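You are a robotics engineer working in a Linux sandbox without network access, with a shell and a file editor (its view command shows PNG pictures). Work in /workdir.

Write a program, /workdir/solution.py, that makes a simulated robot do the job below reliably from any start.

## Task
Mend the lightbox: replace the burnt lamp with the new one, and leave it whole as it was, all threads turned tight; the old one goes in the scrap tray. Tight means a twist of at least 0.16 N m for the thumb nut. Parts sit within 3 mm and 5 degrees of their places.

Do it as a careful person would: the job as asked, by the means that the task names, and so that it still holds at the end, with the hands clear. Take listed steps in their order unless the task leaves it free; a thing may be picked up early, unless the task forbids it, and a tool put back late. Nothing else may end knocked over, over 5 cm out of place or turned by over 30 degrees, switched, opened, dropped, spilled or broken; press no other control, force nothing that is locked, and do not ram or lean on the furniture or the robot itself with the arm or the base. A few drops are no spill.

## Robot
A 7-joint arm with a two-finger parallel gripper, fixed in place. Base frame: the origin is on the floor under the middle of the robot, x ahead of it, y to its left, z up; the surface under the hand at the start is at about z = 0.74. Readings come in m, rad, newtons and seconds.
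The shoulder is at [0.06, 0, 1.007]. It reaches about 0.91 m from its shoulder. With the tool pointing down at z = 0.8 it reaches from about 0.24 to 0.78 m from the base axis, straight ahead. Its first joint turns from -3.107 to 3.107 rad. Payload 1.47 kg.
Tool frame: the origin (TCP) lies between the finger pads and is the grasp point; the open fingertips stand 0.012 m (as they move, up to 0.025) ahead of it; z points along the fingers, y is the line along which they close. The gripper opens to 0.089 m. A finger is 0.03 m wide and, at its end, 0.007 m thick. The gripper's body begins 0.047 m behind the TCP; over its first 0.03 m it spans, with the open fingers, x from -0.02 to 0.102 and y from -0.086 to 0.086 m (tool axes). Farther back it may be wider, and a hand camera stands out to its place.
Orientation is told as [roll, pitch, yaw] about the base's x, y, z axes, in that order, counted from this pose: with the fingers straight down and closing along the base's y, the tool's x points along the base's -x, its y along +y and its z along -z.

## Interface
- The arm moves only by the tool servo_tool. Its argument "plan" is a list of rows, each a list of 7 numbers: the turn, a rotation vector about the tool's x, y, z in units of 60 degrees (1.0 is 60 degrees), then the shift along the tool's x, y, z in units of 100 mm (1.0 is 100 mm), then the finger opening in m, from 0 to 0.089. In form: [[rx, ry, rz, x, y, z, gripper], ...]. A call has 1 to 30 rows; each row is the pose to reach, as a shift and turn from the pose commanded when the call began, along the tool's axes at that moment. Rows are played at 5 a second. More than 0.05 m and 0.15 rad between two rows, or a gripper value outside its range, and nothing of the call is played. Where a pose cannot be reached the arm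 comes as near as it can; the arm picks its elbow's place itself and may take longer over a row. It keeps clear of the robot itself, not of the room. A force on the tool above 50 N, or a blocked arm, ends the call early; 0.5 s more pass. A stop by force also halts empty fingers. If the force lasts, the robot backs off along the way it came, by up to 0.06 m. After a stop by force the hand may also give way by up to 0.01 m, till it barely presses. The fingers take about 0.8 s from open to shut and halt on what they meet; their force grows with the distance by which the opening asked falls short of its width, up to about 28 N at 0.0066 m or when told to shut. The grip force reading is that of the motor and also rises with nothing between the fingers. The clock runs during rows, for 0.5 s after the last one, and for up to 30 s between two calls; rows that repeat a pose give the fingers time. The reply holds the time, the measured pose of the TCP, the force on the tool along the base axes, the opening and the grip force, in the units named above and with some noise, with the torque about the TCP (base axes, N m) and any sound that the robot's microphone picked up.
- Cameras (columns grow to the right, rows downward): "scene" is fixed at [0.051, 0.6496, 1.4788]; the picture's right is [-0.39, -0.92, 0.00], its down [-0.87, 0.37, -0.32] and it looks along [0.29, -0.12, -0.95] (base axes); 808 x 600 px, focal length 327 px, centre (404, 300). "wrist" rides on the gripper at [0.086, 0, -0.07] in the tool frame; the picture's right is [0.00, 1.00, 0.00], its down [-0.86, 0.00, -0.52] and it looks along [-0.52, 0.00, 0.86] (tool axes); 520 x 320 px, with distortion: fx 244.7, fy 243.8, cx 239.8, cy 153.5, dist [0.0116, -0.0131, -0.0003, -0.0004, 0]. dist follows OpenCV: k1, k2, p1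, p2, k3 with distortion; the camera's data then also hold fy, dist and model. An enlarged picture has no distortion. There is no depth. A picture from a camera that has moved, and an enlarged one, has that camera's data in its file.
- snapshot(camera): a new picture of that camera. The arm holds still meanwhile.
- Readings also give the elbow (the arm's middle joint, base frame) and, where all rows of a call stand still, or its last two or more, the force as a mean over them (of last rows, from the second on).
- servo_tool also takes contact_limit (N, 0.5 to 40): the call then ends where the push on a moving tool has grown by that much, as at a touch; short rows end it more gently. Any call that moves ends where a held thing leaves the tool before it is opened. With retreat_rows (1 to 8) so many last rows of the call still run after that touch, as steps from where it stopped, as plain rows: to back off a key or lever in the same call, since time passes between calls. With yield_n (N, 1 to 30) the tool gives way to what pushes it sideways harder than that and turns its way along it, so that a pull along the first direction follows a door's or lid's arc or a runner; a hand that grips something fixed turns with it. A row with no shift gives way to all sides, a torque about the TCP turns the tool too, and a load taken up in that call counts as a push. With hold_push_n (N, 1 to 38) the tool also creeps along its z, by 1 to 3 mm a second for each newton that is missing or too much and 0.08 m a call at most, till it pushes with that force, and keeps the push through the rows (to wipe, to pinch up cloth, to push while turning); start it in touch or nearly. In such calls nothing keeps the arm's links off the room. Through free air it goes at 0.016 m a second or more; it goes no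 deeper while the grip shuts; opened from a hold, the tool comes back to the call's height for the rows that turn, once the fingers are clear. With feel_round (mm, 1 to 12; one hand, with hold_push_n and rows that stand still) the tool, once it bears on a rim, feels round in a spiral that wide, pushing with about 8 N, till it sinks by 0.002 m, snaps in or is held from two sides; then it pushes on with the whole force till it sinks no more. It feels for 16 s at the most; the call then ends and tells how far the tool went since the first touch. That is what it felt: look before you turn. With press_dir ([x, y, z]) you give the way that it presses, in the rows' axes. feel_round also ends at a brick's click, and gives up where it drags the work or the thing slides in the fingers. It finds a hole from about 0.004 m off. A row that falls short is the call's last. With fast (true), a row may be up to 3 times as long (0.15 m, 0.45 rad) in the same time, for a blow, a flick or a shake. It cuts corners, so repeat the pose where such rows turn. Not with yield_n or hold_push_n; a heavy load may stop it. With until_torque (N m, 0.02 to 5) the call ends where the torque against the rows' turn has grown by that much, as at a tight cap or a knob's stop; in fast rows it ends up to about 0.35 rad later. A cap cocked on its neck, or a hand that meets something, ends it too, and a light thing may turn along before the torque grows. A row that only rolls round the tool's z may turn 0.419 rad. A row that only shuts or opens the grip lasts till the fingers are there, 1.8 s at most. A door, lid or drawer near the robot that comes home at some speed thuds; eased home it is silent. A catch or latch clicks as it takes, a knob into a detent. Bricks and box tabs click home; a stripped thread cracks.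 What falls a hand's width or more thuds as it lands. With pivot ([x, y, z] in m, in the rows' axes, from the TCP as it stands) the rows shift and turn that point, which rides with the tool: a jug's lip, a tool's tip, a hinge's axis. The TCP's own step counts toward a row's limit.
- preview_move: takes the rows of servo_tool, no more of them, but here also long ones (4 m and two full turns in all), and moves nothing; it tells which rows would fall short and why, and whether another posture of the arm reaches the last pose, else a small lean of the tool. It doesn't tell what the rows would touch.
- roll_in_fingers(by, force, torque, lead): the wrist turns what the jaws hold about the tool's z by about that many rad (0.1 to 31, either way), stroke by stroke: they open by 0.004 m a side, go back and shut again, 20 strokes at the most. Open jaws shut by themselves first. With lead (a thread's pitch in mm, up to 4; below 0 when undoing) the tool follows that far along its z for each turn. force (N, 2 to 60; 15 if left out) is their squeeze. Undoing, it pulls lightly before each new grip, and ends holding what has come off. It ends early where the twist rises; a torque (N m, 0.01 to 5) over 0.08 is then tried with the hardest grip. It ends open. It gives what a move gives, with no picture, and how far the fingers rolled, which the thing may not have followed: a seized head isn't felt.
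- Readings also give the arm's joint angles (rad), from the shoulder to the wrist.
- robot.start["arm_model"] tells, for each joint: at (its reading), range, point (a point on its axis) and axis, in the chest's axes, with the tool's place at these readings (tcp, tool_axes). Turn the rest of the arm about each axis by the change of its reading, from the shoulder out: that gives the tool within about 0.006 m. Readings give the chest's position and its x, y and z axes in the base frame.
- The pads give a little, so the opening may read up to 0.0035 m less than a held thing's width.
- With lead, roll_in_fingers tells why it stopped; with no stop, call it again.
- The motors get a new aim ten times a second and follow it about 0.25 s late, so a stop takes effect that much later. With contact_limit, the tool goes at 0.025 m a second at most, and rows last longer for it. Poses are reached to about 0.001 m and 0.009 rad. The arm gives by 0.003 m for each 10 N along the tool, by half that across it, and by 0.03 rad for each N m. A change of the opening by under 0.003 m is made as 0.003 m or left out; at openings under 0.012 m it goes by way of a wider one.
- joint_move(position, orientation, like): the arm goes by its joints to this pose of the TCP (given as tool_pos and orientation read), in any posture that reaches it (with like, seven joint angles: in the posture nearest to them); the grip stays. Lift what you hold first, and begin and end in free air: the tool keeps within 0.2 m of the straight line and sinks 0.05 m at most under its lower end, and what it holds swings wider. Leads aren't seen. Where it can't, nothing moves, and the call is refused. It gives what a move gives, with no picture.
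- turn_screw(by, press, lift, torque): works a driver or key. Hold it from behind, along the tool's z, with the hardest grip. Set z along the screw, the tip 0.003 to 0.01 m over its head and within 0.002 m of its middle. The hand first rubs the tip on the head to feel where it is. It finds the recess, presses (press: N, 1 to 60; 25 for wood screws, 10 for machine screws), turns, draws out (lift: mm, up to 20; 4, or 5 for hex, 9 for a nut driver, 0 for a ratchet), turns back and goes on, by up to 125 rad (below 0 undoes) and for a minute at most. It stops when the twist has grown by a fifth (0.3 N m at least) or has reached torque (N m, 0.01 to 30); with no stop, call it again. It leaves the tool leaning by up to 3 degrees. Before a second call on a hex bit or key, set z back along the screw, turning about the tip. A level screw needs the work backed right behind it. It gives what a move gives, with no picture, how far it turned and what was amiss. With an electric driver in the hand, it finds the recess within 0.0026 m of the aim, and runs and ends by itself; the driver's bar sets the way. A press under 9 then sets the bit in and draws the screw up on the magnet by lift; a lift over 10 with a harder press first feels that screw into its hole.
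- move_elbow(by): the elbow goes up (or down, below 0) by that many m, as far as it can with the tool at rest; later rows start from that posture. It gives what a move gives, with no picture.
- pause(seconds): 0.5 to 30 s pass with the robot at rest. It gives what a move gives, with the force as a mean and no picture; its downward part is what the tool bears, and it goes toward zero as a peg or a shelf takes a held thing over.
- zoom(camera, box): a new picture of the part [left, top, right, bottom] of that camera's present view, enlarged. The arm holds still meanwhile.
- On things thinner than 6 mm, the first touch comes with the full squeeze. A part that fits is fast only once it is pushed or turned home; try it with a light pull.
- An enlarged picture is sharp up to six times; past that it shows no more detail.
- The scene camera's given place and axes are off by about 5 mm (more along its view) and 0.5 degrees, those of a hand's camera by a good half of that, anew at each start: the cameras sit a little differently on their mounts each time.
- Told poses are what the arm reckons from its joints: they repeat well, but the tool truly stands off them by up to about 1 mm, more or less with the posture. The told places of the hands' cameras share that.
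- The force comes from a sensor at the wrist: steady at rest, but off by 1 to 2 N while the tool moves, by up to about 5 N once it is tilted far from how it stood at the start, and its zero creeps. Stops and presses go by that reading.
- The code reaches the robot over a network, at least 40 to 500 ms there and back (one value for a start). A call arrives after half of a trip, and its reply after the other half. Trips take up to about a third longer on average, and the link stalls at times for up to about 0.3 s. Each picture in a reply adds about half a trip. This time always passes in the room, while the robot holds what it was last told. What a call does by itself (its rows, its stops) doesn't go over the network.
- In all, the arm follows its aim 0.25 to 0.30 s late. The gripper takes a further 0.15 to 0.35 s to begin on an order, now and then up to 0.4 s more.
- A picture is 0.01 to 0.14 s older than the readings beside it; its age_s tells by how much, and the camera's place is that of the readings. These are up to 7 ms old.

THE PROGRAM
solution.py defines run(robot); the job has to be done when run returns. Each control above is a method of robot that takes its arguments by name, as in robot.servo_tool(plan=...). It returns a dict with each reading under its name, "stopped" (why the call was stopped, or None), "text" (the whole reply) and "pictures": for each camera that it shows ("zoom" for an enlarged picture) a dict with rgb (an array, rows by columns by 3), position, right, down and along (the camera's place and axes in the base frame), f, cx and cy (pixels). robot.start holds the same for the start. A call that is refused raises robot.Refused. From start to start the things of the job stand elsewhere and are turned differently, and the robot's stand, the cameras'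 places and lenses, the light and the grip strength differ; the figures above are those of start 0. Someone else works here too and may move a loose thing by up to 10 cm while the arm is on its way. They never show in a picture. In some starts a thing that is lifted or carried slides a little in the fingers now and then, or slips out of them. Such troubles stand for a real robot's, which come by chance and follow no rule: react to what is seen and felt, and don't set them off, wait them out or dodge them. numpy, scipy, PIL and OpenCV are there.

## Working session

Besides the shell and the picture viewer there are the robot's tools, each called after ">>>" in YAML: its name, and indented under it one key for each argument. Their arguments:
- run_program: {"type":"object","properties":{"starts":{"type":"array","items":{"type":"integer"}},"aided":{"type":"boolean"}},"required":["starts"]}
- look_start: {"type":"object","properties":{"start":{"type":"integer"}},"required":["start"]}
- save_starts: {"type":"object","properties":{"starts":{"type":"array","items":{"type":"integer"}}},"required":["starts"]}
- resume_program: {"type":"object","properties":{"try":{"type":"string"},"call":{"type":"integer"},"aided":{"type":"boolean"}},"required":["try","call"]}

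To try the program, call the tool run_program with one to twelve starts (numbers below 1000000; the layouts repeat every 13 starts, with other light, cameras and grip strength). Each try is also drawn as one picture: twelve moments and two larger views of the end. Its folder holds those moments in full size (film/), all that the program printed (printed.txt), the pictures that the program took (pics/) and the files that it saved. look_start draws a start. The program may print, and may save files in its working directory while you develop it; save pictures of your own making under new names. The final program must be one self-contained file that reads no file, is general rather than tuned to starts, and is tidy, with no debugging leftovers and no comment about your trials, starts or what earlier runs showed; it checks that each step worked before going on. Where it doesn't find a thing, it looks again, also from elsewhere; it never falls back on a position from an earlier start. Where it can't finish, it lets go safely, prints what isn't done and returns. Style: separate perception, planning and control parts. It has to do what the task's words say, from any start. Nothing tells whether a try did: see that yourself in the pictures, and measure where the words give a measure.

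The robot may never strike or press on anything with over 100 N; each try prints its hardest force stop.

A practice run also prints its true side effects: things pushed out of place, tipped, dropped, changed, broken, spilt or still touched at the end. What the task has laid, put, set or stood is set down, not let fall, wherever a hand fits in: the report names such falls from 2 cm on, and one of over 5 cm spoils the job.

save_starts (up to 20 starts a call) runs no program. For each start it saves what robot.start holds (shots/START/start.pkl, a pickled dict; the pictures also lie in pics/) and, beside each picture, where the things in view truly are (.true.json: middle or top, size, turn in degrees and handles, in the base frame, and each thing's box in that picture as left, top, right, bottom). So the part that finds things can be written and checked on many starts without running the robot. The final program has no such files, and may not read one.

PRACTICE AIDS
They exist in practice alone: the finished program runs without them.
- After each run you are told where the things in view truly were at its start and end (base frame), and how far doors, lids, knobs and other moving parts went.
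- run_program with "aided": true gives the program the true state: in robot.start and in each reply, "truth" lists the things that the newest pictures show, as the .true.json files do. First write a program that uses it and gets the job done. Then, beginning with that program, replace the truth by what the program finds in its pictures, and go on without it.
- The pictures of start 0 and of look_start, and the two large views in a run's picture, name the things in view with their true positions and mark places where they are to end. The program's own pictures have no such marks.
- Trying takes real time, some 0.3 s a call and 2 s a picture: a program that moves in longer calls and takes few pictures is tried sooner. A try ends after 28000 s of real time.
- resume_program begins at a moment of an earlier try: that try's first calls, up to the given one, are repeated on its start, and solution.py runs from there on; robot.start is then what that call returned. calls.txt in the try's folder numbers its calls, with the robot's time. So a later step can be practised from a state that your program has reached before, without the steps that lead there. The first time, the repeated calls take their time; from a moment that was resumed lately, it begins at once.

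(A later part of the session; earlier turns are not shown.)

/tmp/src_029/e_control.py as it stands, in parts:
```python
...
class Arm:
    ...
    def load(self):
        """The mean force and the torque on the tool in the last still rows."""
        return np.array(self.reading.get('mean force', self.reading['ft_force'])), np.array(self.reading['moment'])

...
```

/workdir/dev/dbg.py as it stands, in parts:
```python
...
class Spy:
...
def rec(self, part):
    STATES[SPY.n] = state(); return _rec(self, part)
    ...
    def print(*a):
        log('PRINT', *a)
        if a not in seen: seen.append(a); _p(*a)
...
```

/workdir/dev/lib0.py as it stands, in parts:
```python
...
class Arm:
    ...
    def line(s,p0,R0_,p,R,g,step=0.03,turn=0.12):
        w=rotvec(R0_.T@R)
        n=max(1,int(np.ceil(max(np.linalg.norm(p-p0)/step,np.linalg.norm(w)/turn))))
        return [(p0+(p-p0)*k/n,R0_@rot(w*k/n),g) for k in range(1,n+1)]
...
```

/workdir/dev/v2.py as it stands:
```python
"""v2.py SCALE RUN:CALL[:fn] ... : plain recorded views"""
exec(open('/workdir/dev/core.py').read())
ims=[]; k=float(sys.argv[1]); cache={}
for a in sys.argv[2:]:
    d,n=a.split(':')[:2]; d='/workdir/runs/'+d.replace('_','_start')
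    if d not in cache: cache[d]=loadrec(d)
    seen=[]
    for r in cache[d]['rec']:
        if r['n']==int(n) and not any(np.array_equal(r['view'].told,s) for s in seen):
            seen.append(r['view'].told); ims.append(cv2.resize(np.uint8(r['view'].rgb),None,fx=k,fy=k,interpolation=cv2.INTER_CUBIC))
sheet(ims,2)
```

```bash
cd /workdir; sed -n 331,620p src/f_job.py; cat dev/dbg.py
```

```text
            self.park()
        raise Mishap(f'the {part.name} could not be brought within reach')

    def recover(self, part):
        """Finds a part again after a mishap; unless it is in its seat, it ends lying free and the right way up."""
        world = self.world
        if part.seated and self.sits_right(part):
            return
        world.set_seated(part, False)
        for _ in range(6):
            if world.held and not (part.quarter and part is not world.burnt and self.tip_over()):
                self.park()
            self.search(part)
            if world.is_in_seat(part):
                part.place = levelled(part.place, world.level + part.seat[2, 3])
                world.set_seated(part, True)
                return
            if part is world.burnt and world.is_in_tray(part):
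                return
            grasp = None
            if world.lies_free(part):
                part.place = levelled(part.place, world.level)
                if not part.quarter or part is world.burnt:
                    return
                grasp = self.plan.upright_grasp(part)
            grasp = grasp or self.plan.any_grasp(part)
            if grasp is None:
                raise Mishap(f'the {part.name} has fallen where the hand cannot take it')
            self.take(part, *grasp)
        raise NotDone(f'the {part.name} could not be laid the right way up')

    # The lightbox

    def slide_box(self, near, workable):
        """Slides the lightbox over the table, holding it by its uppermost wide part."""
        world, arm, box = self.world, self.arm, self.world.box
        goal = self.plan.box_place(near, workable)
        handle = Thing(box.name, box.shape, (0.240, 0.048, FACE_SEAT), LAMP_SEAT + 0.003)
        for cover in (world.face, world.frame):
            if cover.seated:
                handle.size[1:], handle.grip = (cover.size[1], cover.seat[2, 3] + cover.size[2]), cover.seat[2, 3]
        handle.place = box.place
        tool, opening, grasp = self.plan.slide_grasp(handle, goal)
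        self.reach_down(handle, tool, opening)
        self.box_was_slid = True
        way = [raised(blend(box.place, goal, part) @ inverse(grasp), 0.002)
               for part in np.linspace(0, 1, 4 + int(apart(box.place, goal) / 0.008
                                                     + abs(wrap(yaw_of(goal) - yaw_of(box.place))) / 0.04))]
        try:
            arm.follow(way + [goal @ inverse(grasp)])
        finally:
            world.set_place(box, levelled(arm.tool @ grasp, world.level))
        arm.set_opening(opening)
        arm.move(raised(arm.aim, 0.03), 0.01)

    def ready_box(self, heading=None):
        """Finds the lightbox and, where the hand cannot work on it as it stands, slides it nearer."""
        self.locate(self.world.box, heading)
        for _ in range(2):
            if not self.plan.box_is_workable():
                self.slide_box(self.world.box.place, workable=True)
                self.locate(self.world.box, heading)

    def put_box_back(self):
        box = self.world.box
        for _ in range(2):
            self.locate(box)
            if self.box_was_slid and (apart(box.place, self.home) > 0.008
                                      or abs(wrap(yaw_of(box.place) - yaw_of(self.home))) > 0.06):
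                self.slide_box(self.home, workable=False)
            else:
                return

    def over_nut(self, nut, roll, rise=0.0):
        return self.plan.hand(nut.place[:3, 3] + (nut.grip + tip_depth(nut.size[1]) + rise) * UP, roll)

    def unscrew(self, nut):
        """Turns a nut off its stud and lifts it."""
        arm = self.arm
        self.ready_box()
        self.reach_down(nut, self.over_nut(nut, 0.0), nut.size[1] + NUT_PLAY)
        arm.twist(-0.8, 0.6)
        self.go_round_nut(nut, STROKE / 2, 0.0)
        top = self.over_nut(nut, 0.0, THREAD_LENGTH + 0.0005)[2, 3]
        for count in range(1, 25):
            arm.stroke(nut, 1, min(STROKE_LEAD, top - arm.aim[2, 3]))
            if count * STROKE_LEAD > 0.9 * THREAD_LENGTH and arm.pull(0.002) < 1.0:
                break
        else:
            raise Mishap('the nut did not come off')
        if not arm.shut_on(nut):
            raise Mishap('the fingers lost the nut')
        self.lift(nut, flat(z=arm.tool[2, 3] - nut.place[2, 3] - THREAD_LENGTH) @ FINGERS_DOWN)

    def go_round_nut(self, nut, roll, rise):
        """Opens the fingers and rolls the hand round the nut between them, which stands `rise` above its seat."""
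        arm = self.arm
        arm.set_opening(nut.size[1] + NUT_PLAY)
        start = arm.roll + wrap(self.plan.roll_and_lean(arm.aim)[0] - arm.roll)
        way = [self.over_nut(nut, each, rise) for each in np.linspace(start, roll, 2 + int(abs(roll - start) / 0.12))]
        arm.follow(straight(arm.aim, way[0], 0.003) + way[1:])

    def remove(self, part):
        """Takes a part off the lightbox and lays it aside, or in the tray if it is the burnt lamp."""
        world = self.world
        if part.seated and part.round:
            self.unscrew(part)
        elif part.seated:
            self.ready_box()
            grasp = self.plan.upright_grasp(part)
            if grasp is None:
                raise Mishap(f'the {part.name} is out of reach')
            self.take(part, *grasp)
        elif part is world.burnt and not world.is_in_tray(part):
            self.fetch(part, None)
        if world.held is world.burnt:
            self.scrap()
        self.park()

    def scrap(self):
        """Lays the held lamp in the tray and checks that it lies there."""
        world, tray, lamp = self.world, self.world.tray, self.world.held
        self.locate(tray)
        turn = self.easy_heading(tray) - yaw_of(tray.place) - yaw_of(inverse(world.grasp))
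        self.set_down(tray.place @ flat(z=TRAY_FLOOR, yaw=np.pi * round(turn / np.pi)))
        match, place = find_near(self.locate(tray), lamp, 0.02, spreads=UNSURE_HEIGHT)
        lamp.place = place
        if match < FAIR_MATCH or not world.is_in_tray(lamp):
            raise Mishap(f'the {lamp.name} does not lie in the tray')

    def seat_of(self, part):
        """Where the held part is to sit, turned the way that suits the wrist if it has no right way round."""
        world = self.world
        seat = world.box.place @ part.seat
        if part in (world.face, world.frame):
            return seat
        turns = np.arange(-np.pi, np.pi, 0.1) if part.round else (0, np.pi)
        return min((seat @ flat(yaw=turn) for turn in turns),
                   key=lambda place: abs(self.plan.roll_and_lean(place @ inverse(world.grasp))[0]))

    @staticmethod
    def focus_for(part):
        """The spots of the lightbox to keep in sight for this part; None for all of it."""
        return lattice(0.03, 0.03, NUT_SEAT, 3, 3) + [part.seat[0, 3], 0, 0] if part.round else None

    def insert(self, part):
        """Lowers the held part onto its pins or studs."""
        world = self.world
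        rest = THREAD_LENGTH if part.round else 0.0
        for _ in range(3):
            self.locate(world.box, yaw_of(self.seat_of(part) @ inverse(world.grasp)), self.focus_for(part))
            if not self.plan.box_is_workable(0.015):
                raise Mishap('the lightbox has been moved out of easy reach')
            if self.slide_on(raised(self.seat_of(part), rest) @ inverse(world.grasp), part.entry - rest):
                part.place = levelled(self.arm.tool @ world.grasp, world.level + part.seat[2, 3])
                world.set_seated(part, True)
                return
        raise Mishap(f'the {part.name} does not go on')

    def slide_on(self, tool, depth):
        """Feels the held part onto its studs and `depth` down them, to about this pose. True if it went on."""
        arm = self.arm

        def sunk():
            return tool[2, 3] + depth - arm.tool[2, 3]

        self.hover(tool)
        arm.square_up(arm.aim)
        self.lower_to(raised(tool, depth - 0.005), 0.012, 2.5, 0.0015)
        for inner, outer in ((0.0, 0.0028), (0.0, 0.0015), (0.0028, 0.004)):
            if -0.007 < sunk() < ON_BY:
                arm.wiggle(inner, outer)
        for shortfall in (0.002, 0.003, 0.0035):
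            if sunk() >= ON_BY:
                touched = self.lower_to(raised(tool, -0.005), 0.008, 4.0, 0.0015)
                if not touched:
                    break
                if sunk() > depth - shortfall:
                    return True
                arm.wiggle(0.0, 0.001)
        arm.move(at_height(arm.aim, max(arm.aim[2, 3], tool[2, 3] + depth) + 0.008), 0.004)
        return False

    def install(self, part):
        """Puts a part in its place on the lightbox and checks that it sits there."""
        world = self.world
        if part.seated and not part.round:
            return
        if part.seated:
            self.remove(part)
        if not self.plan.box_is_workable():
            self.ready_box()
        self.fetch(part, None if part.round else world.box.place @ part.seat)
        self.insert(part)
        if part.round:
            world.held = None
            self.screw_on(part)
        else:
            self.let_go(part.place)
        if not self.sits_right(part):
            raise Mishap(f'the {part.name} does not sit right')

    def screw_on(self, nut):
        """Runs the nut between the fingers down its thread and tightens it."""
        arm = self.arm
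        self.go_round_nut(nut, -STROKE / 2, THREAD_LENGTH)
        for _ in range(int(THREAD_LENGTH / STROKE_LEAD) - 1):
            if not arm.stroke(nut, -1, -STROKE_LEAD, until_torque=0.3):
                break
        for torque in [TIGHT] * 6 + [BARELY_TIGHT] * 2:
            self.go_round_nut(nut, 1.2, 0.0005)
            if arm.twist(3.0, torque):
                arm.set_opening(nut.size[1] + NUT_PLAY)
                arm.move(raised(arm.aim, 0.02), 0.01)
                return
        raise Mishap('the nut does not get tight')

    def sits_right(self, part):
        view = self.locate(self.world.box, focus=self.focus_for(part))
        match, place = best_match([view], part.shape, [part.place], NEAR_SEAT)
        return match > FAIR_MATCH and norm(place[:3, 3] - part.place[:3, 3]) < 0.003

    # The whole

    def attempt(self, step, *parts):
        """Runs a step. After a mishap it finds the step's part again and runs the step anew."""
        world, arm = self.world, self.arm
        for count in range(TRIES):
            try:
                if count and parts:
                    self.recover(*parts)
                return step(*parts)
            except (Mishap, self.robot.Refused) as mishap:
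                print(f'Mishap: {mishap}')
                trouble = str(mishap)
            if world.held and not arm.loaded:
                world.held.place, world.held = arm.tool @ world.grasp, None
            if not world.held and arm.opening == 0:
                arm.set_opening(min(WIDE_OPEN, arm.gap + 0.01))
        raise NotDone(trouble)

    def steps(self):
        world = self.world
        first, second = world.nuts
        return [('find the things', self.survey), ('feel the table', self.feel_table),
                ('measure the lightbox', self.calibrate),
                ('take off the first nut', self.remove, first), ('take off the second nut', self.remove, second),
                ('take off the frame', self.remove, world.frame), ('take off the face', self.remove, world.face),
                ('lay the burnt lamp in the tray', self.remove, world.burnt),
                ('put in the new lamp', self.install, world.lamp), ('put on the face', self.install, world.face),
                ('put on the frame', self.install, world.frame),
                ('tighten the first nut', self.install, first), ('tighten the second nut', self.install, second),
                ('put the lightbox back', self.put_box_back)]

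    def withdraw(self):
        """Lays down what the hand still holds and takes the hand away."""
        world, arm = self.world, self.arm
        self.attempt(self.park)
        position = arm.aim[:3, 3]
        self.go(self.plan.hand(self.plan.point(self.plan.bearing(position), 0.45, world.level + 0.26), 0), WIDE_OPEN)

    def run(self):
        steps = self.steps()
        try:
            while steps:
                self.attempt(*steps[0][1:])
                steps.pop(0)
            print('The lightbox is mended.')
        except NotDone as trouble:
            print(f'Not done ({trouble}): ' + '; '.join(step[0] for step in steps))
        try:
            self.withdraw()
        except (Mishap, NotDone, self.robot.Refused) as trouble:
            print(f'The hand could not be taken clear: {trouble}')


def run(robot):
    Job(robot).run()


# ---- development harness (not part of the final program) ----
import pickle, time, traceback
np.set_printoptions(precision=4, suppress=True, linewidth=200)
LOG = open('log.txt', 'w')
REC = []
def log(*a): LOG.write(' '.join(map(str, a)) + '\n'); LOG.flush()
def show(P): return '(%.4f %.4f %.4f y%.2f t%.2f)' % (*P[:3, 3], np.degrees(yaw_of(P)), np.degrees(tilt_of(P)))
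class Spy:
    def __init__(s, robot): s._r = robot; s.start = robot.start; s.Refused = robot.Refused; s.n = 0; s.truth = None; s.t = 0
    def __getattr__(s, name):
        def call(**kw):
            s.n += 1
            if s.n > (150 if RESUME else 900): raise SystemError('call cap')
            r = getattr(s._r, name)(**kw)
            if name in ('snapshot', 'zoom'):
                s.truth = r.get('truth'); log('#%d snap' % s.n)
                if s.truth: log('    T', '; '.join('%s %.3f %.3f %.3f %d %d' % (t['name'][:6], *t['centre'], t['yaw'], t.get('tilt', 0)) for t in s.truth if 'centre' in t and not any(k in t['name'] for k in ('mailer',))))
            elif 'tool_pos' in r:
                s.t = r['t']
                extra = [x for x in r['text'].split('\n') if x.split(':')[0] not in ('t','tool_pos','orientation','ft_force','moment','finger_gap','finger_force','joint angles','elbow','chest position','chest axes',"joints allow a turn about the tool's z of",'mean force')]
                o = {k: v for k, v in kw.items() if k != 'plan'}
                log('#%d' % s.n, name[:5], len(kw.get('plan', [])), o or '', 't', r['t'], r['tool_pos'], r['orientation'], 'F', r.get('mean force', r['ft_force']), 'M', r['moment'], 'g', r['finger_gap'], r['finger_force'], 'q3,7', '%s/%s/%s' % tuple(r['joint angles'][k] for k in (2, 4, 5)), r['joint angles'][6], extra or '')
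            return r
        return call
def trace(cls, name, after=None):
    f = getattr(cls, name)
    def g(self, *a, **k):
        log('>', name, [x.name if isinstance(x, Thing) else show(x) if isinstance(x, np.ndarray) and x.shape == (4, 4) else '' for x in a])
        try: r = f(self, *a, **k)
        except Mishap as e: log('!!', name, e); raise
        if after: after(self, r, *a)
        return r
    setattr(cls, name, g)
def spy_fn(name):
    f = globals()[name]
    def g(*a, **k):
        t0 = time.time(); r = f(*a, **k)
        log('   =', name, a[1].name, a[2] if name == 'find_near' else '', round(float(r[0]), 2), show(r[1]), '%.1fs' % (time.time() - t0),
            ('d ' + str(np.round(1e3 * np.r_[(inverse(a[2]) @ r[1])[:3, 3], turn_of(inverse(a[2]) @ r[1])], 1))) if name == 'find_in_hand' else '')
        for v in ([] if name == 'find_far' else a[0] if name in ('find_astray', 'find_nut') else [a[0]]):
            v = copy.copy(v); v.rgb = np.uint8(v.rgb); v.open = v.open.copy(); v.__dict__.pop('strengths', None)
            REC.append(dict(fn=name, n=SPY.n, view=v.__dict__, thing=a[1].name, shape=a[1].shape.__dict__, size=a[1].size, prior=a[1].place, args=a[2:3], result=r, state=state() if name == 'find_astray' else None))
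        return r
    globals()[name] = g
for n in ('find_near', 'find_far', 'find_in_hand', 'find_astray', 'find_nut'): spy_fn(n)
for n in 'survey feel_table locate reach_down lift let_go set_down park fetch slide_box unscrew remove insert slide_on install screw_on sits_right recover tip_over scrap put_box_back withdraw'.split():
    if hasattr(Job, n): trace(Job, n)
trace(Arm, 'wiggle'); trace(Arm, 'unwind')
trace(Job, 'search', lambda s, r, p: log('   found', p.name, 'q', p.quarter, 'mid', carried(p.place, [0, 0, p.size[2] / 2]), show(p.place), 'roll %.0f' % np.degrees(np.arctan2(*p.whole_place()[2, 1:3]))))
STATES = {}; RESUME = None
def state():
    w = JOB.world
    return dict(level=w.level, home=JOB.home, slid=JOB.box_was_slid, step=JOB.stepno, things=[(t.place, t.seated) for t in (w.box, w.tray, *w.parts)])
_rec = Job.recover
def rec(self, part):
    STATES[SPY.n] = state(); return _rec(self, part)
Job.recover = rec
_att = Job.attempt
def att(self, step, *parts):
    self.stepno += 1
    if self.pending:
        self.pending = False; first = [True]
        def again(*p):
            if first: first.pop(); raise Mishap('resumed')
            return step(*p)
        return _att(self, again, *parts)
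    return _att(self, step, *parts)
Job.attempt = att; Job.stepno = -1; Job.pending = False
def restore(job):
    import zlib, base64
    r = pickle.loads(zlib.decompress(base64.b64decode(RESUME))); w = job.world
    w.level, job.home, job.box_was_slid = r['level'], r['home'], r['slid']
    for t, (place, seated) in zip((w.box, w.tray, *w.parts), r['things']):
        t.place = place
        if isinstance(t, Part): w.set_seated(t, seated)
    w.table = Table([], w.level, []); w.table.__dict__.update({k: np.float32(v) for k, v in r['table'].items()})
    job.eyes.correct(r['corr']); job.eyes.grey = r['grey']; job.eyes.mount = r['mount']; job.eyes.mounts = [r['mount']] * 20
    steps = job.steps()[r['step']:r['until']]; job.steps = lambda: steps; job.stepno = r['step'] - 1; job.pending = r['pending']
trace(Job, 'calibrate', lambda s, r: log('   calib', np.round(1e3 * np.r_[s.eyes.correction[:3, 3], turn_of(s.eyes.correction)], 1), show(s.world.box.place), 'level', s.world.level))
trace(Arm, 'square_up', lambda s, r, goal: log('   settled', np.round(1e3 * np.r_[(inverse(goal) @ s.tool)[:3, 3], turn_of(inverse(goal) @ s.tool)], 1)))
_bm = best_match
def best_match(views, shape, guesses, spreads, **o):
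    r = _bm(views, shape, guesses, spreads, **o)
    if spreads not in (ON_TABLE, UNSURE_HEIGHT, ASKEW): log('   = ' + {HELD_FAST: 'fast', SLID_IN_HAND: 'slid'}.get(spreads, 'check'), round(float(r[0]), 2), np.round(1e3 * np.r_[(inverse(guesses[0]) @ r[1])[:3, 3], turn_of(inverse(guesses[0]) @ r[1])], 1))
    return r
trace(Job, 'look', lambda s, v: log('   aimerr', np.round(1e3 * np.r_[(inverse(s.arm.aim) @ v.tool)[:3, 3], turn_of(inverse(s.arm.aim) @ v.tool)], 1)))
def run(robot):
    global SPY, JOB
    SPY = Spy(robot)
    if 'wrist' not in robot.start.get('pictures', {}): SPY.start = dict(robot.start, **{k: v for k, v in robot.snapshot(camera='wrist').items() if k == 'pictures'})
    if RESUME: SPY.start = dict(SPY.start, arm_model=dict(point=[0, [0.06, 0, 0]]))
    JOB = job = Job(SPY); t0 = time.time()
    if RESUME: restore(job)
    global print
    _p = print; seen = []
    def print(*a):
        log('PRINT', *a)
        if a not in seen: seen.append(a); _p(*a)
    try: job.run()
    except Exception: print(traceback.format_exc()[-900:])
    print('calls', SPY.n, 'sim', SPY.t, 'real', round(time.time() - t0))
    pickle.dump(dict(rec=REC, states=STATES, table=job.world.table and {k: np.float16(v) for k, v in job.world.table.__dict__.items() if k != 'points'}, corr=job.eyes.correction, mount=job.eyes.mount, grey=job.eyes.grey), open('rec.pkl', 'wb'))
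```

```bash
cd /workdir; ls runs | tail -20; ls runs/029_30 2>/dev/null; for s in 30 34 35; do echo == $s; grep -n '!!\|PRINT' runs/029_$s/log.txt; done; cat dev/lg.py
```

```text
023_start22
023_start23
023_start24
024_start13
025_start13
026_start13
027_start15
028_start22
029_start25
029_start26
029_start27
029_start28
029_start29
029_start30
029_start31
029_start32
029_start33
029_start34
029_start35
029_start36
== 30
== 34
== 35
"""lg.py RUN FROM TO [v]: compact log between call numbers; v also lists moves."""
import sys,re,glob
d=glob.glob('/workdir/runs/%s'%sys.argv[1].replace('_','_start'))[0]; a,b=int(sys.argv[2]),int(sys.argv[3]); v=len(sys.argv)>4
n=0; last={}
for l in open(d+'/log.txt'):
    l=l.rstrip(); m=re.match(r'#(\d+)',l)
    if m: n=int(m[1])
    if l.startswith('    T '):
        items=[x.strip() for x in l[6:].split(';')]; cur=set(items)
        new=[x for x in items if x not in last]; last.update({x:1 for x in items})
        if a<=n<=b and new: print(n,'T','; '.join(new).replace(' 0.',' .'))
        continue
    if not a<=n<=b or 'aimerr' in l or l.startswith('> look') or l.startswith('> square') or 'snap' in l or l.startswith('PRINT'): continue
    if m:
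        if v:
            k=re.match(r'#\d+ (\w+) (\d+) (\{.*\})? ?t \S+ (\[.*?\]) (\[.*?\]) F (\[.*?\]) M (\[.*?\]) g (\S+) \S+ q3,7 \S+ (\S+) ?(.*)',l)
            print(n,k[1][0]+k[2],re.sub(r"[{}' ]|contact_limi|until_",'',k[3] or ''),k[4].replace(' ','').replace('0.','.'),'F'+k[6].replace(' ',''),'M'+k[7].replace(' ','').replace('0.','.'),k[8],re.sub(r': the force on.*','',k[10])[:90])
        continue
    l=re.sub(r'\s+',' ',l).replace("'","").replace(', ]',']').replace(' 0.',' .').replace('(0.','(.')
    if l.startswith(' = find_in_hand'): continue
    print(n,re.sub(r' \S+s ?$','',l))grep: runs/029_30/log.txt: No such file or directory
grep: runs/029_34/log.txt: No such file or directory
grep: runs/029_35/log.txt: No such file or directory
```

```bash
cd /workdir; ls runs/029_start30; for s in 30 34 35; do echo == $s; grep -n '!!' runs/029_start$s/log.txt | head; done; for s in 30 34 35; do awk '/^#[0-9]+/{n=$1} /!! reach_down/{print FILENAME, n}' runs/029_start$s/log.txt; done
```

```text
calls.txt
film
film.png
log.txt
pics
printed.txt
rec.pkl
solution.py
== 30
474:!! reach_down the fingers did not get the face frame
475:!! fetch the fingers did not get the face frame
476:!! install the fingers did not get the face frame
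== 34
392:!! reach_down the fingers did not get the sign face
393:!! fetch the fingers did not get the sign face
394:!! install the fingers did not get the sign face
== 35
483:!! reach_down the fingers did not get the face frame
484:!! fetch the fingers did not get the face frame
485:!! install the fingers did not get the face frame
runs/029_start30/log.txt #249
runs/029_start34/log.txt #215
runs/029_start35/log.txt #259
```

```bash
cd /workdir; python dev/lg.py 029_30 240 275; echo; python dev/lg.py 029_34 206 235; echo; python dev/lg.py 029_35 250 280
```

```text
240 > sits_right [sign face]
240 > locate [lightbox]
242 T sign f .629 .039 .765 -1 0
242  = find_near lightbox .012 .85 (.6292 .0383 .7418 y-0.76 t0.05)
242  = check .95 [ .3 -0. 1. -1.3 -0.5 -0.9]
242 > install [face frame]
242 > fetch [face frame, (.6292 .0383 .7752 y-0.76 t0.00)]
242 > locate [face frame]
244  = find_near face frame .012 .94 (.5385 .4389 .7412 y49.98 t0.03)
244 > reach_down [face frame, (.5475 .4497 .7647 y49.98 t0.00)]
249 !! reach_down the fingers did not get the face frame
249 !! fetch the fingers did not get the face frame
249 !! install the fingers did not get the face frame
249 > recover [face frame]
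249 > search [face frame]
251 T face f .523 .380 .745 49 0
253 T leafle .482 .822 .873 -45 0
258  = find_astray face frame .96 (.5235 .3791 .7413 y48.73 t0.03)
258  found face frame q 0 mid [0.5235 .3791 .7463] (.5235 .3791 .7413 y48.73 t0.03) roll -0
258 > install [face frame]
258 > fetch [face frame, (.6292 .0383 .7752 y-0.76 t0.00)]
258 > locate [face frame]
260  = find_near face frame .012 .9 (.5234 .3787 .7411 y48.87 t0.02)
260 > reach_down [face frame, (.5326 .3893 .7647 y48.87 t0.00)]
264 > lift [face frame, (-0.0143 .0000 .0236 y0.00 t0.23)]
265 > insert [face frame]
265 > locate [lightbox, ]
268 T face f .668 .068 .822 -69 0
268  = fast .97 [ .7 -0.5 -0.1 . . -3.9]
268  = find_near lightbox .012 .84 (.6286 .0381 .7416 y-0.71 t0.05)
268 > slide_on [(.6421 .0385 .7990 y-0.48 t0.23)]
269  settled [ .4 -0.1 .1 . -2. -1.9]
273 > let_go [(.6293 .0382 .7752 y-0.54 t0.00)]
275 > sits_right [face frame]
275 > locate [lightbox]

207 T new la .308 .554 .754 18 0
207  = find_near lightbox .012 .82 (.3095 .5535 .7418 y17.56 t0.05)
207  = check .96 [ .2 -0.1 1.2 .8 -3.8 .6]
207 > install [sign face]
207 > fetch [sign face, (.3095 .5535 .7574 y17.56 t0.00)]
207 > locate [sign face]
209  = find_near sign face .012 .92 (.1190 .3647 .7417 y0.01 t0.02)
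209 > reach_down [sign face, (.1330 .3647 .7674 y0.01 t0.00)]
215 !! reach_down the fingers did not get the sign face
215 !! fetch the fingers did not get the sign face
215 !! install the fingers did not get the sign face
215 > recover [sign face]
215 > search [sign face]
217 T sign f .209 .372 .749 2 0
223  = find_astray sign face .87 (.2096 .3723 .7415 y2.14 t0.29)
231  = find_astray sign face .91 (.2092 .3722 .7411 y2.20 t0.15)

251 T lightb .669 .044 .768 -47 0; new la .669 .044 .754 -47 0; sign f .669 .045 .765 -47 0
251  = find_near lightbox .012 .91 (.6698 .0447 .7413 y132.79 t0.04)
251  = check .94 [ . -0.1 .5 -0.5 -1. .7]
251 > install [face frame]
251 > fetch [face frame, (.6698 .0447 .7748 y132.79 t0.00)]
251 > locate [face frame]
253  = find_near face frame .012 .8 (.4996 .3338 .7410 y-130.58 t0.02)
253 > reach_down [face frame, (.5087 .3444 .7643 y49.42 t0.00)]
259 !! reach_down the fingers did not get the face frame
259 !! fetch the fingers did not get the face frame
259 !! install the fingers did not get the face frame
259 > recover [face frame]
259 > search [face frame]
262 T face f .482 .315 .745 40 0; burnt  .562 .245 .754 46 0; scrap  .561 .242 .752 -45 0
268  = find_astray face frame .9 (.4825 .3143 .7410 y-140.60 t0.17)
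268  found face frame q 0 mid [0.4825 .3143 .746 ] (.4825 .3143 .7410 y-140.60 t0.17) roll -0
268 > install [face frame]
268 > fetch [face frame, (.6698 .0447 .7748 y132.79 t0.00)]
268 > locate [face frame]
270  = find_near face frame .012 .82 (.4822 .3141 .7408 y-140.42 t0.00)
270 > reach_down [face frame, (.4930 .3230 .7643 y39.58 t0.00)]
274 > lift [face frame, (-0.0131 .0000 .0238 y180.00 t0.29)]
275 > insert [face frame]
275 > locate [lightbox, ]
278 T face f .716 .037 .821 -116 0
278  = fast .93 [-0.1 .5 .2 .1 -0. -2. ]
278  = find_near lightbox .012 .85 (.6696 .0451 .7416 y132.84 t0.04)
278 > slide_on [(.6789 .0358 .7983 y-47.05 t0.28)]
279  settled [-0.6 .4 .2 -5.1 -0. 1.5]
```

```bash
cd /workdir; grep -n 'T ' runs/029_start30/log.txt | grep -o 'leafle [^;]*' | uniq -c; awk '/^#[0-9]+/{n=$1} /leafle/{match($0,/leafle [^;]*/); s=substr($0,RSTART,RLENGTH); if (s!=p) print n, s; p=s}' runs/029_start30/log.txt; cat runs/029_start30/printed.txt
```

```text
     10 leafle 0.868 0.271 0.873 -41 0
     12 leafle 0.872 0.276 0.873 -43 0
      1 leafle 0.482 0.822 0.873 -45 0
     11 leafle 0.872 0.276 0.873 -43 0
#8 leafle 0.868 0.271 0.873 -41 0
#160 leafle 0.872 0.276 0.873 -43 0
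#253 leafle 0.482 0.822 0.873 -45 0
#255 leafle 0.872 0.276 0.873 -43 0
Mishap: the fingers did not get the face frame
The lightbox is mended.
calls 385 sim 1058.6 real 1037
```

```bash
cd /workdir; awk '/^#[0-9]+/{n=$1} /leafle/{match($0,/leafle [^;]*/); s=substr($0,RSTART,RLENGTH); printf "%s ", n}' runs/029_start30/log.txt; echo; python dev/lg.py 029_30 135 165 v
```

```text
#8 #29 #31 #33 #35 #37 #46 #89 #96 #146 #160 #167 #174 #183 #190 #192 #198 #215 #224 #226 #233 #242 #253 #255 #258 #268 #277 #279 #286 #326 #335 #373 #375 #384 
135 s3  [.5218,.0394,.8193] F[-0.03,-0.36,0.49] M[.07,-.01,.0] 0.0259 
136 s2  [.5218,.0394,.8193] F[-0.02,-0.35,0.36] M[.07,.0,.0] 0.0259 
136 > lift [thumb nut, (.0000 .0000 .0281 y0.00 t0.00)]
137 s6  [.5217,.0396,.8387] F[-0.04,-0.38,-0.06] M[.08,.02,-.01] 0.0259 
137 > park []
137 > set_down [(.4282 .0780 .7412 y3.84 t0.00)]
138 s21  [.4285,.0787,.8389] F[-0.05,-0.31,-0.06] M[.06,-.01,-.01] 0.0259 
139 T lightb .628 .040 .768 0 0; sign f .628 .040 .765 0 0; face f .628 .040 .779 0 0; thumb  .428 .079 .817 35 0
139  = fast .95 [-0.2 -0.6 .2 .1 . -0. ]
140 s3  [.4284,.0787,.8389] F[0.07,-0.28,-0.04] M[.04,.01,-.01] 0.0259 
141 s12 t:5.0 [.4283,.079,.7819] F[0.1,-0.5,-0.1] M[.08,.02,.01] 0.0259 
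142 s17 t:4.0 [.4288,.0793,.7689] F[0.0,-0.4,0.5] M[.06,-.03,-.01] 0.0259 ["stopped in row 11
142 > let_go [(.4282 .0780 .7412 y3.84 t0.00)]
143 s2  [.4288,.0793,.7689] F[-0.05,-0.34,0.16] M[.04,-.02,.0] 0.0329 
144 s5  [.4281,.0791,.7911] F[-0.17,-0.26,0.29] M[.03,.0,.0] 0.0329 
144 > remove [face frame]
144 > locate [lightbox]
145 s18  [.7075,.0371,.867] F[0.05,-0.3,0.1] M[.05,-.02,.0] 0.0886 
146 T thumb  .429 .079 .747 35 0
146  = find_near lightbox .012 .67 (.6309 .0382 .7420 y-0.52 t0.06)
146  = find_near lightbox .15 .91 (.6281 .0388 .7408 y-0.60 t0.03)
146 > reach_down [face frame, (.6421 .0386 .7987 y-0.60 t0.00)]
147 s10  [.6422,.0387,.8293] F[-0.08,-0.13,0.05] M[.02,-.02,.01] 0.0724 
148 s5 t:5.0 [.6424,.0386,.8086] F[-0.2,-0.2,0.1] M[.03,-.05,.0] 0.0724 
149 s4 t:3.0 [.6425,.0387,.7993] F[-0.1,-0.1,0.1] M[.03,-.04,.0] 0.0724 
150 s2  [.6424,.0387,.7994] F[-0.12,-0.15,0.34] M[.01,-.08,.01] 0.056 
150 > lift [face frame, (-0.0144 .0000 .0241 y-0.00 t0.23)]
151 s7  [.6422,.0387,.829] F[-0.12,-0.31,-0.66] M[.07,-.02,-.01] 0.056 
151 > park []
151 > set_down [(.5381 .4388 .7412 y50.00 t0.00)]
152 s22  [.5486,.4503,.8341] F[-0.08,-0.06,-0.54] M[.09,.0,.01] 0.056 
153 T face f .539 .440 .814 50 0
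153  = fast .93 [ .3 -0.3 .5 -0.1 -0. 1.6]
154 s3  [.5476,.4501,.8348] F[-0.07,-0.24,-0.65] M[.06,-.01,-.01] 0.056 
155 s12 t:5.0 [.5471,.4502,.7779] F[-0.1,0.0,-0.6] M[.02,-.04,.01] 0.056 
156 s17 t:4.0 [.5475,.4504,.7657] F[0.0,-0.1,0.3] M[.14,-.06,.01] 0.056 ["stopped in row 12
156 > let_go [(.5381 .4388 .7412 y50.00 t0.00)]
157 s2  [.5477,.4495,.7656] F[-0.11,-0.24,0.13] M[.05,-.01,.0] 0.0633 
158 s4  [.5476,.4499,.7834] F[-0.26,-0.3,0.06] M[.03,.01,-.01] 0.0633 
158 > remove [sign face]
158 > locate [lightbox]
159 s23  [.7072,.0381,.8677] F[-0.18,-0.35,0.08] M[.05,-.05,.01] 0.0889 
160 T face f .538 .440 .745 50 0; leafle .872 .276 .873 -43 0
160  = find_near lightbox .012 .91 (.6286 .0384 .7415 y-0.55 t0.03)
160 > reach_down [sign face, (.6426 .0383 .7832 y-0.55 t0.00)]
161 s10  [.6419,.0377,.831] F[-0.23,-0.38,0.04] M[.06,-.01,.0] 0.0679 
162 s6 t:5.0 [.6419,.038,.8014] F[-0.1,-0.3,0.0] M[.05,-.03,.0] 0.0679 
163 s6 t:3.0 [.6424,.0381,.7836] F[0.0,0.0,0.0] M[.01,-.01,.0] 0.0679 
164 s2  [.6424,.0383,.7839] F[-0.1,-0.16,0.4] M[.04,-.07,-.01] 0.0522 
164 > lift [sign face, (-0.0139 .0000 .0266 y-0.00 t0.23)]
165 s10  [.6425,.0381,.8318] F[-0.22,-0.2,-1.01] M[.05,-.02,.0] 0.0522 
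165 > park []
165 > set_down [(.6986 -0.0616 .7412 y0.00 t0.00)]
```

View /workdir/runs/029_start30/film.png

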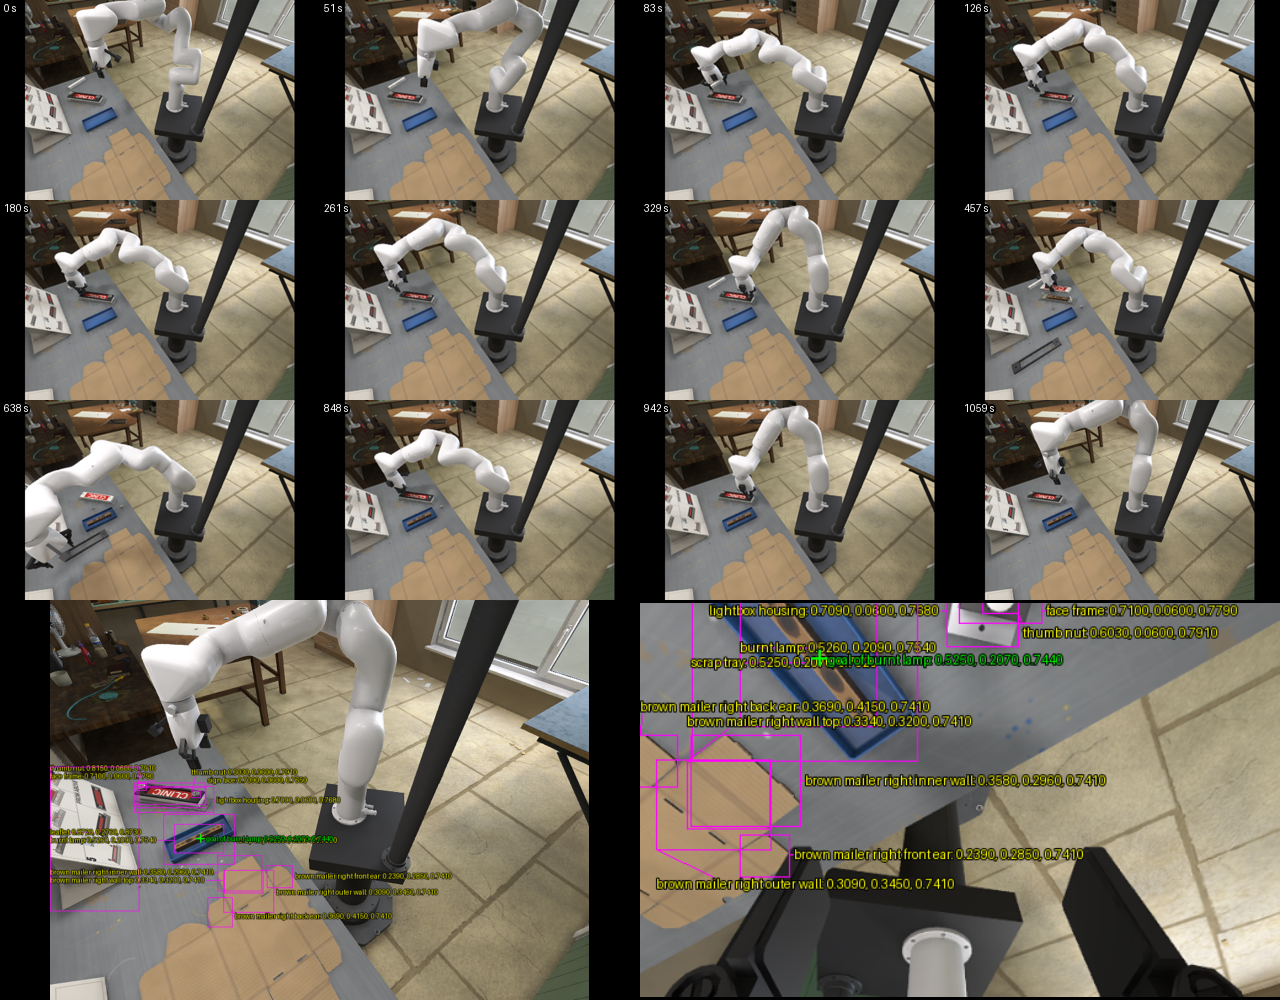

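```bash
cd /workdir; ls shots | head -30; python - <<'E'
import json,glob
for f in glob.glob('shots/4/pics/*scene*.true.json')+glob.glob('shots/4/*.true.json'):
    d=json.load(open(f)); 
    for t in (d if isinstance(d,list) else d.get('things',d)):
        if 'leaf' in t['name']: print(f,t)
E
python - <<'E'
import pickle,numpy as np,cv2
r=pickle.load(open('/workdir/runs/029_start30/rec.pkl','rb'))
t=r['table']; tall=np.float32(t['tall']); bare=np.float32(t['bare'])
img=np.zeros(tall.shape+(3,),np.uint8); img[bare>0]=(120,120,120); img[tall<0]=(255,255,255)
def px(x,y): return (int(round((y+1.2)/.005)),int(round((x+1.2)/.005)))
cv2.circle(img,px(.868,.271),2,(0,0,255),-1)
cv2.line(img,px(.642,.039),px(.548,.45),(0,255,0),1)
cv2.line(img,px(.707,.038),px(.548,.45),(255,255,0),1)
img=img[240:480,180:440][::-1,::-1]
cv2.imwrite('/tmp/m.png',cv2.resize(img,None,fx=3,fy=3,interpolation=cv2.INTER_NEAREST))
E
python dev/v2.py 1 029_30:146 029_30:153 029_30:160 ; cp /tmp/m.png /tmp/m2.png
```

```text
0
1
10
11
12
2
3
4
5
6
7
8
9
```

```bash
cd /workdir; find shots/4 -type f; python - <<'E'
import json,glob
for f in glob.glob('/workdir/shots/4/**/*scene*true.json',recursive=True)+glob.glob('/workdir/shots/4/**/.*true.json',recursive=True):
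    d=json.load(open(f)); print(f, str(d)[:200])
    for t in (d if isinstance(d,list) else list(d.values())[0]):
        if 'leaf' in str(t): print(t)
E
python - <<'E'
import pickle,numpy as np,cv2
r=pickle.load(open('/workdir/runs/029_start30/rec.pkl','rb'))
t=r['table']; tall=np.float32(t['tall']); bare=np.float32(t['bare'])
img=np.zeros(tall.shape+(3,),np.uint8); img[bare>0]=(120,120,120); img[tall<0]=(255,255,255)
def px(x,y): return (int(round((y+1.2)/.005)),int(round((x+1.2)/.005)))
cv2.circle(img,px(.868,.271),2,(0,0,255),-1)
cv2.line(img,px(.642,.039),px(.548,.45),(0,255,0),1)
cv2.line(img,px(.707,.038),px(.548,.45),(255,255,0),1)
img=img[240:480,180:440][::-1,::-1]
cv2.imwrite('/tmp/m.png',cv2.resize(img,None,fx=3,fy=3,interpolation=cv2.INTER_NEAREST))
E
```

```text
shots/4/start.pkl
shots/4/pics/000_wrist.true.json
shots/4/pics/000_scene.png
shots/4/pics/000_wrist.json
shots/4/pics/000_scene.json
shots/4/pics/000_scene.true.json
shots/4/pics/000_wrist.png
/workdir/shots/4/pics/000_scene.true.json {'time_s': 0.0, 'things': [{'name': 'lightbox housing', 'centre': [0.709, 0.06, 0.768], 'size': [0.284, 0.064, 0.056], 'yaw': 0.0, 'tilt': 0, 'foot_top_z': [0.74, 0.796], 'box': [386, 246, 462, 277]},Traceback (most recent call last):
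  File "<stdin>", line 4, in <module>
TypeError: 'float' object is not iterable
```

View /tmp/m.png

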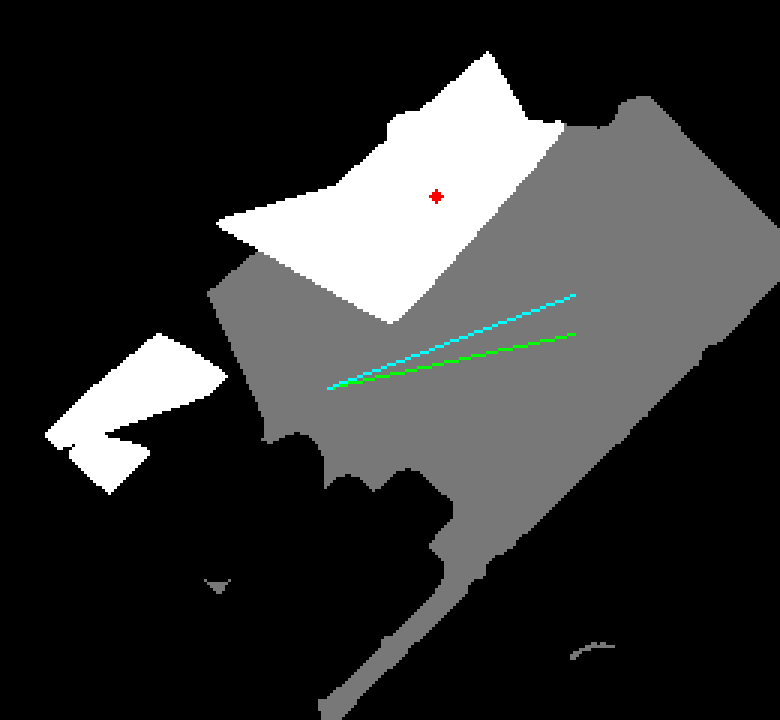

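View /tmp/m2.png

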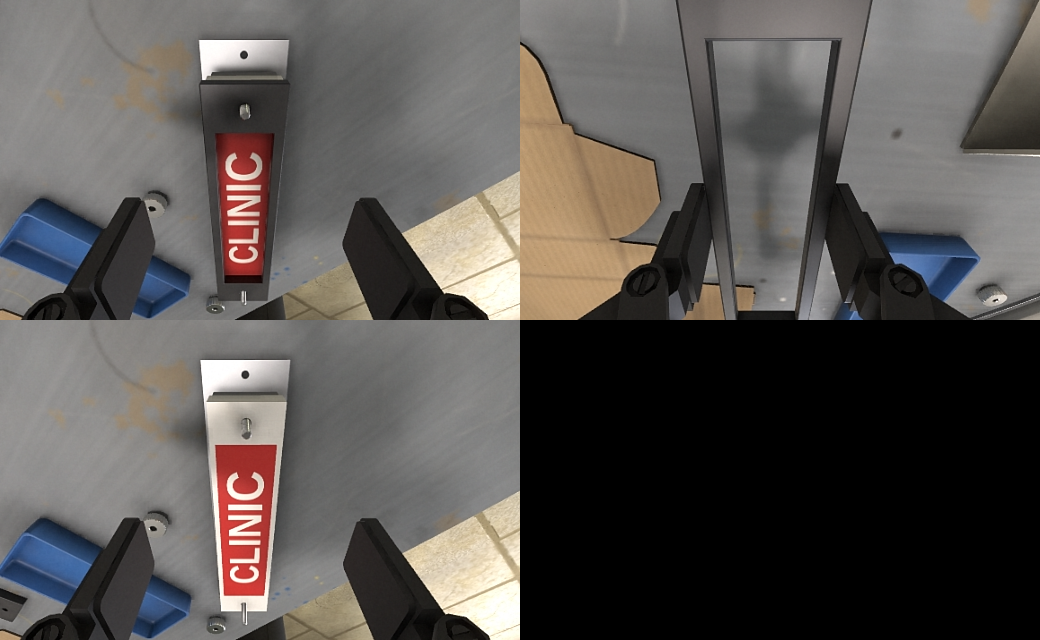

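```bash
cd /workdir; python - <<'E'
import json,glob
for s in range(13):
    d=json.load(open(f'/workdir/shots/{s}/pics/000_scene.true.json'))
    for t in d['things']:
        if 'leaf' in t['name']: print(s,{k:v for k,v in t.items() if k not in('box','name')})
E
sed -n '150,160p' runs/029_start30/calls.txt | cut -c1-300; ls runs/029_start30/film; python dev/v2.py 1 029_30:4 029_30:6 029_30:8 029_30:10
```

```text
0 {'centre': [0.39, 0.801, 0.873], 'size': [0.42, 0.193, 0.265], 'yaw': 11.0, 'tilt': 0, 'foot_top_z': [0.74, 1.005]}
150 408.1 s servo_tool
151 410.2 s servo_tool
152 416.4 s servo_tool
153 416.5 s snapshot
154 417.9 s servo_tool
155 421.0 s servo_tool
156 424.0 s servo_tool
157 425.8 s servo_tool
158 427.3 s servo_tool
159 433.2 s servo_tool
160 433.4 s snapshot
00_0s.png
01_51s.png
02_83s.png
03_126s.png
04_180s.png
05_261s.png
06_329s.png
07_457s.png
08_638s.png
09_848s.png
10_942s.png
11_1059s.pngTraceback (most recent call last):
  File "/workdir/dev/v2.py", line 11, in <module>
    sheet(ims,2)
    ~~~~~^^^^^^^
  File "<string>", line 17, in sheet
ValueError: max() iterable argument is empty
```

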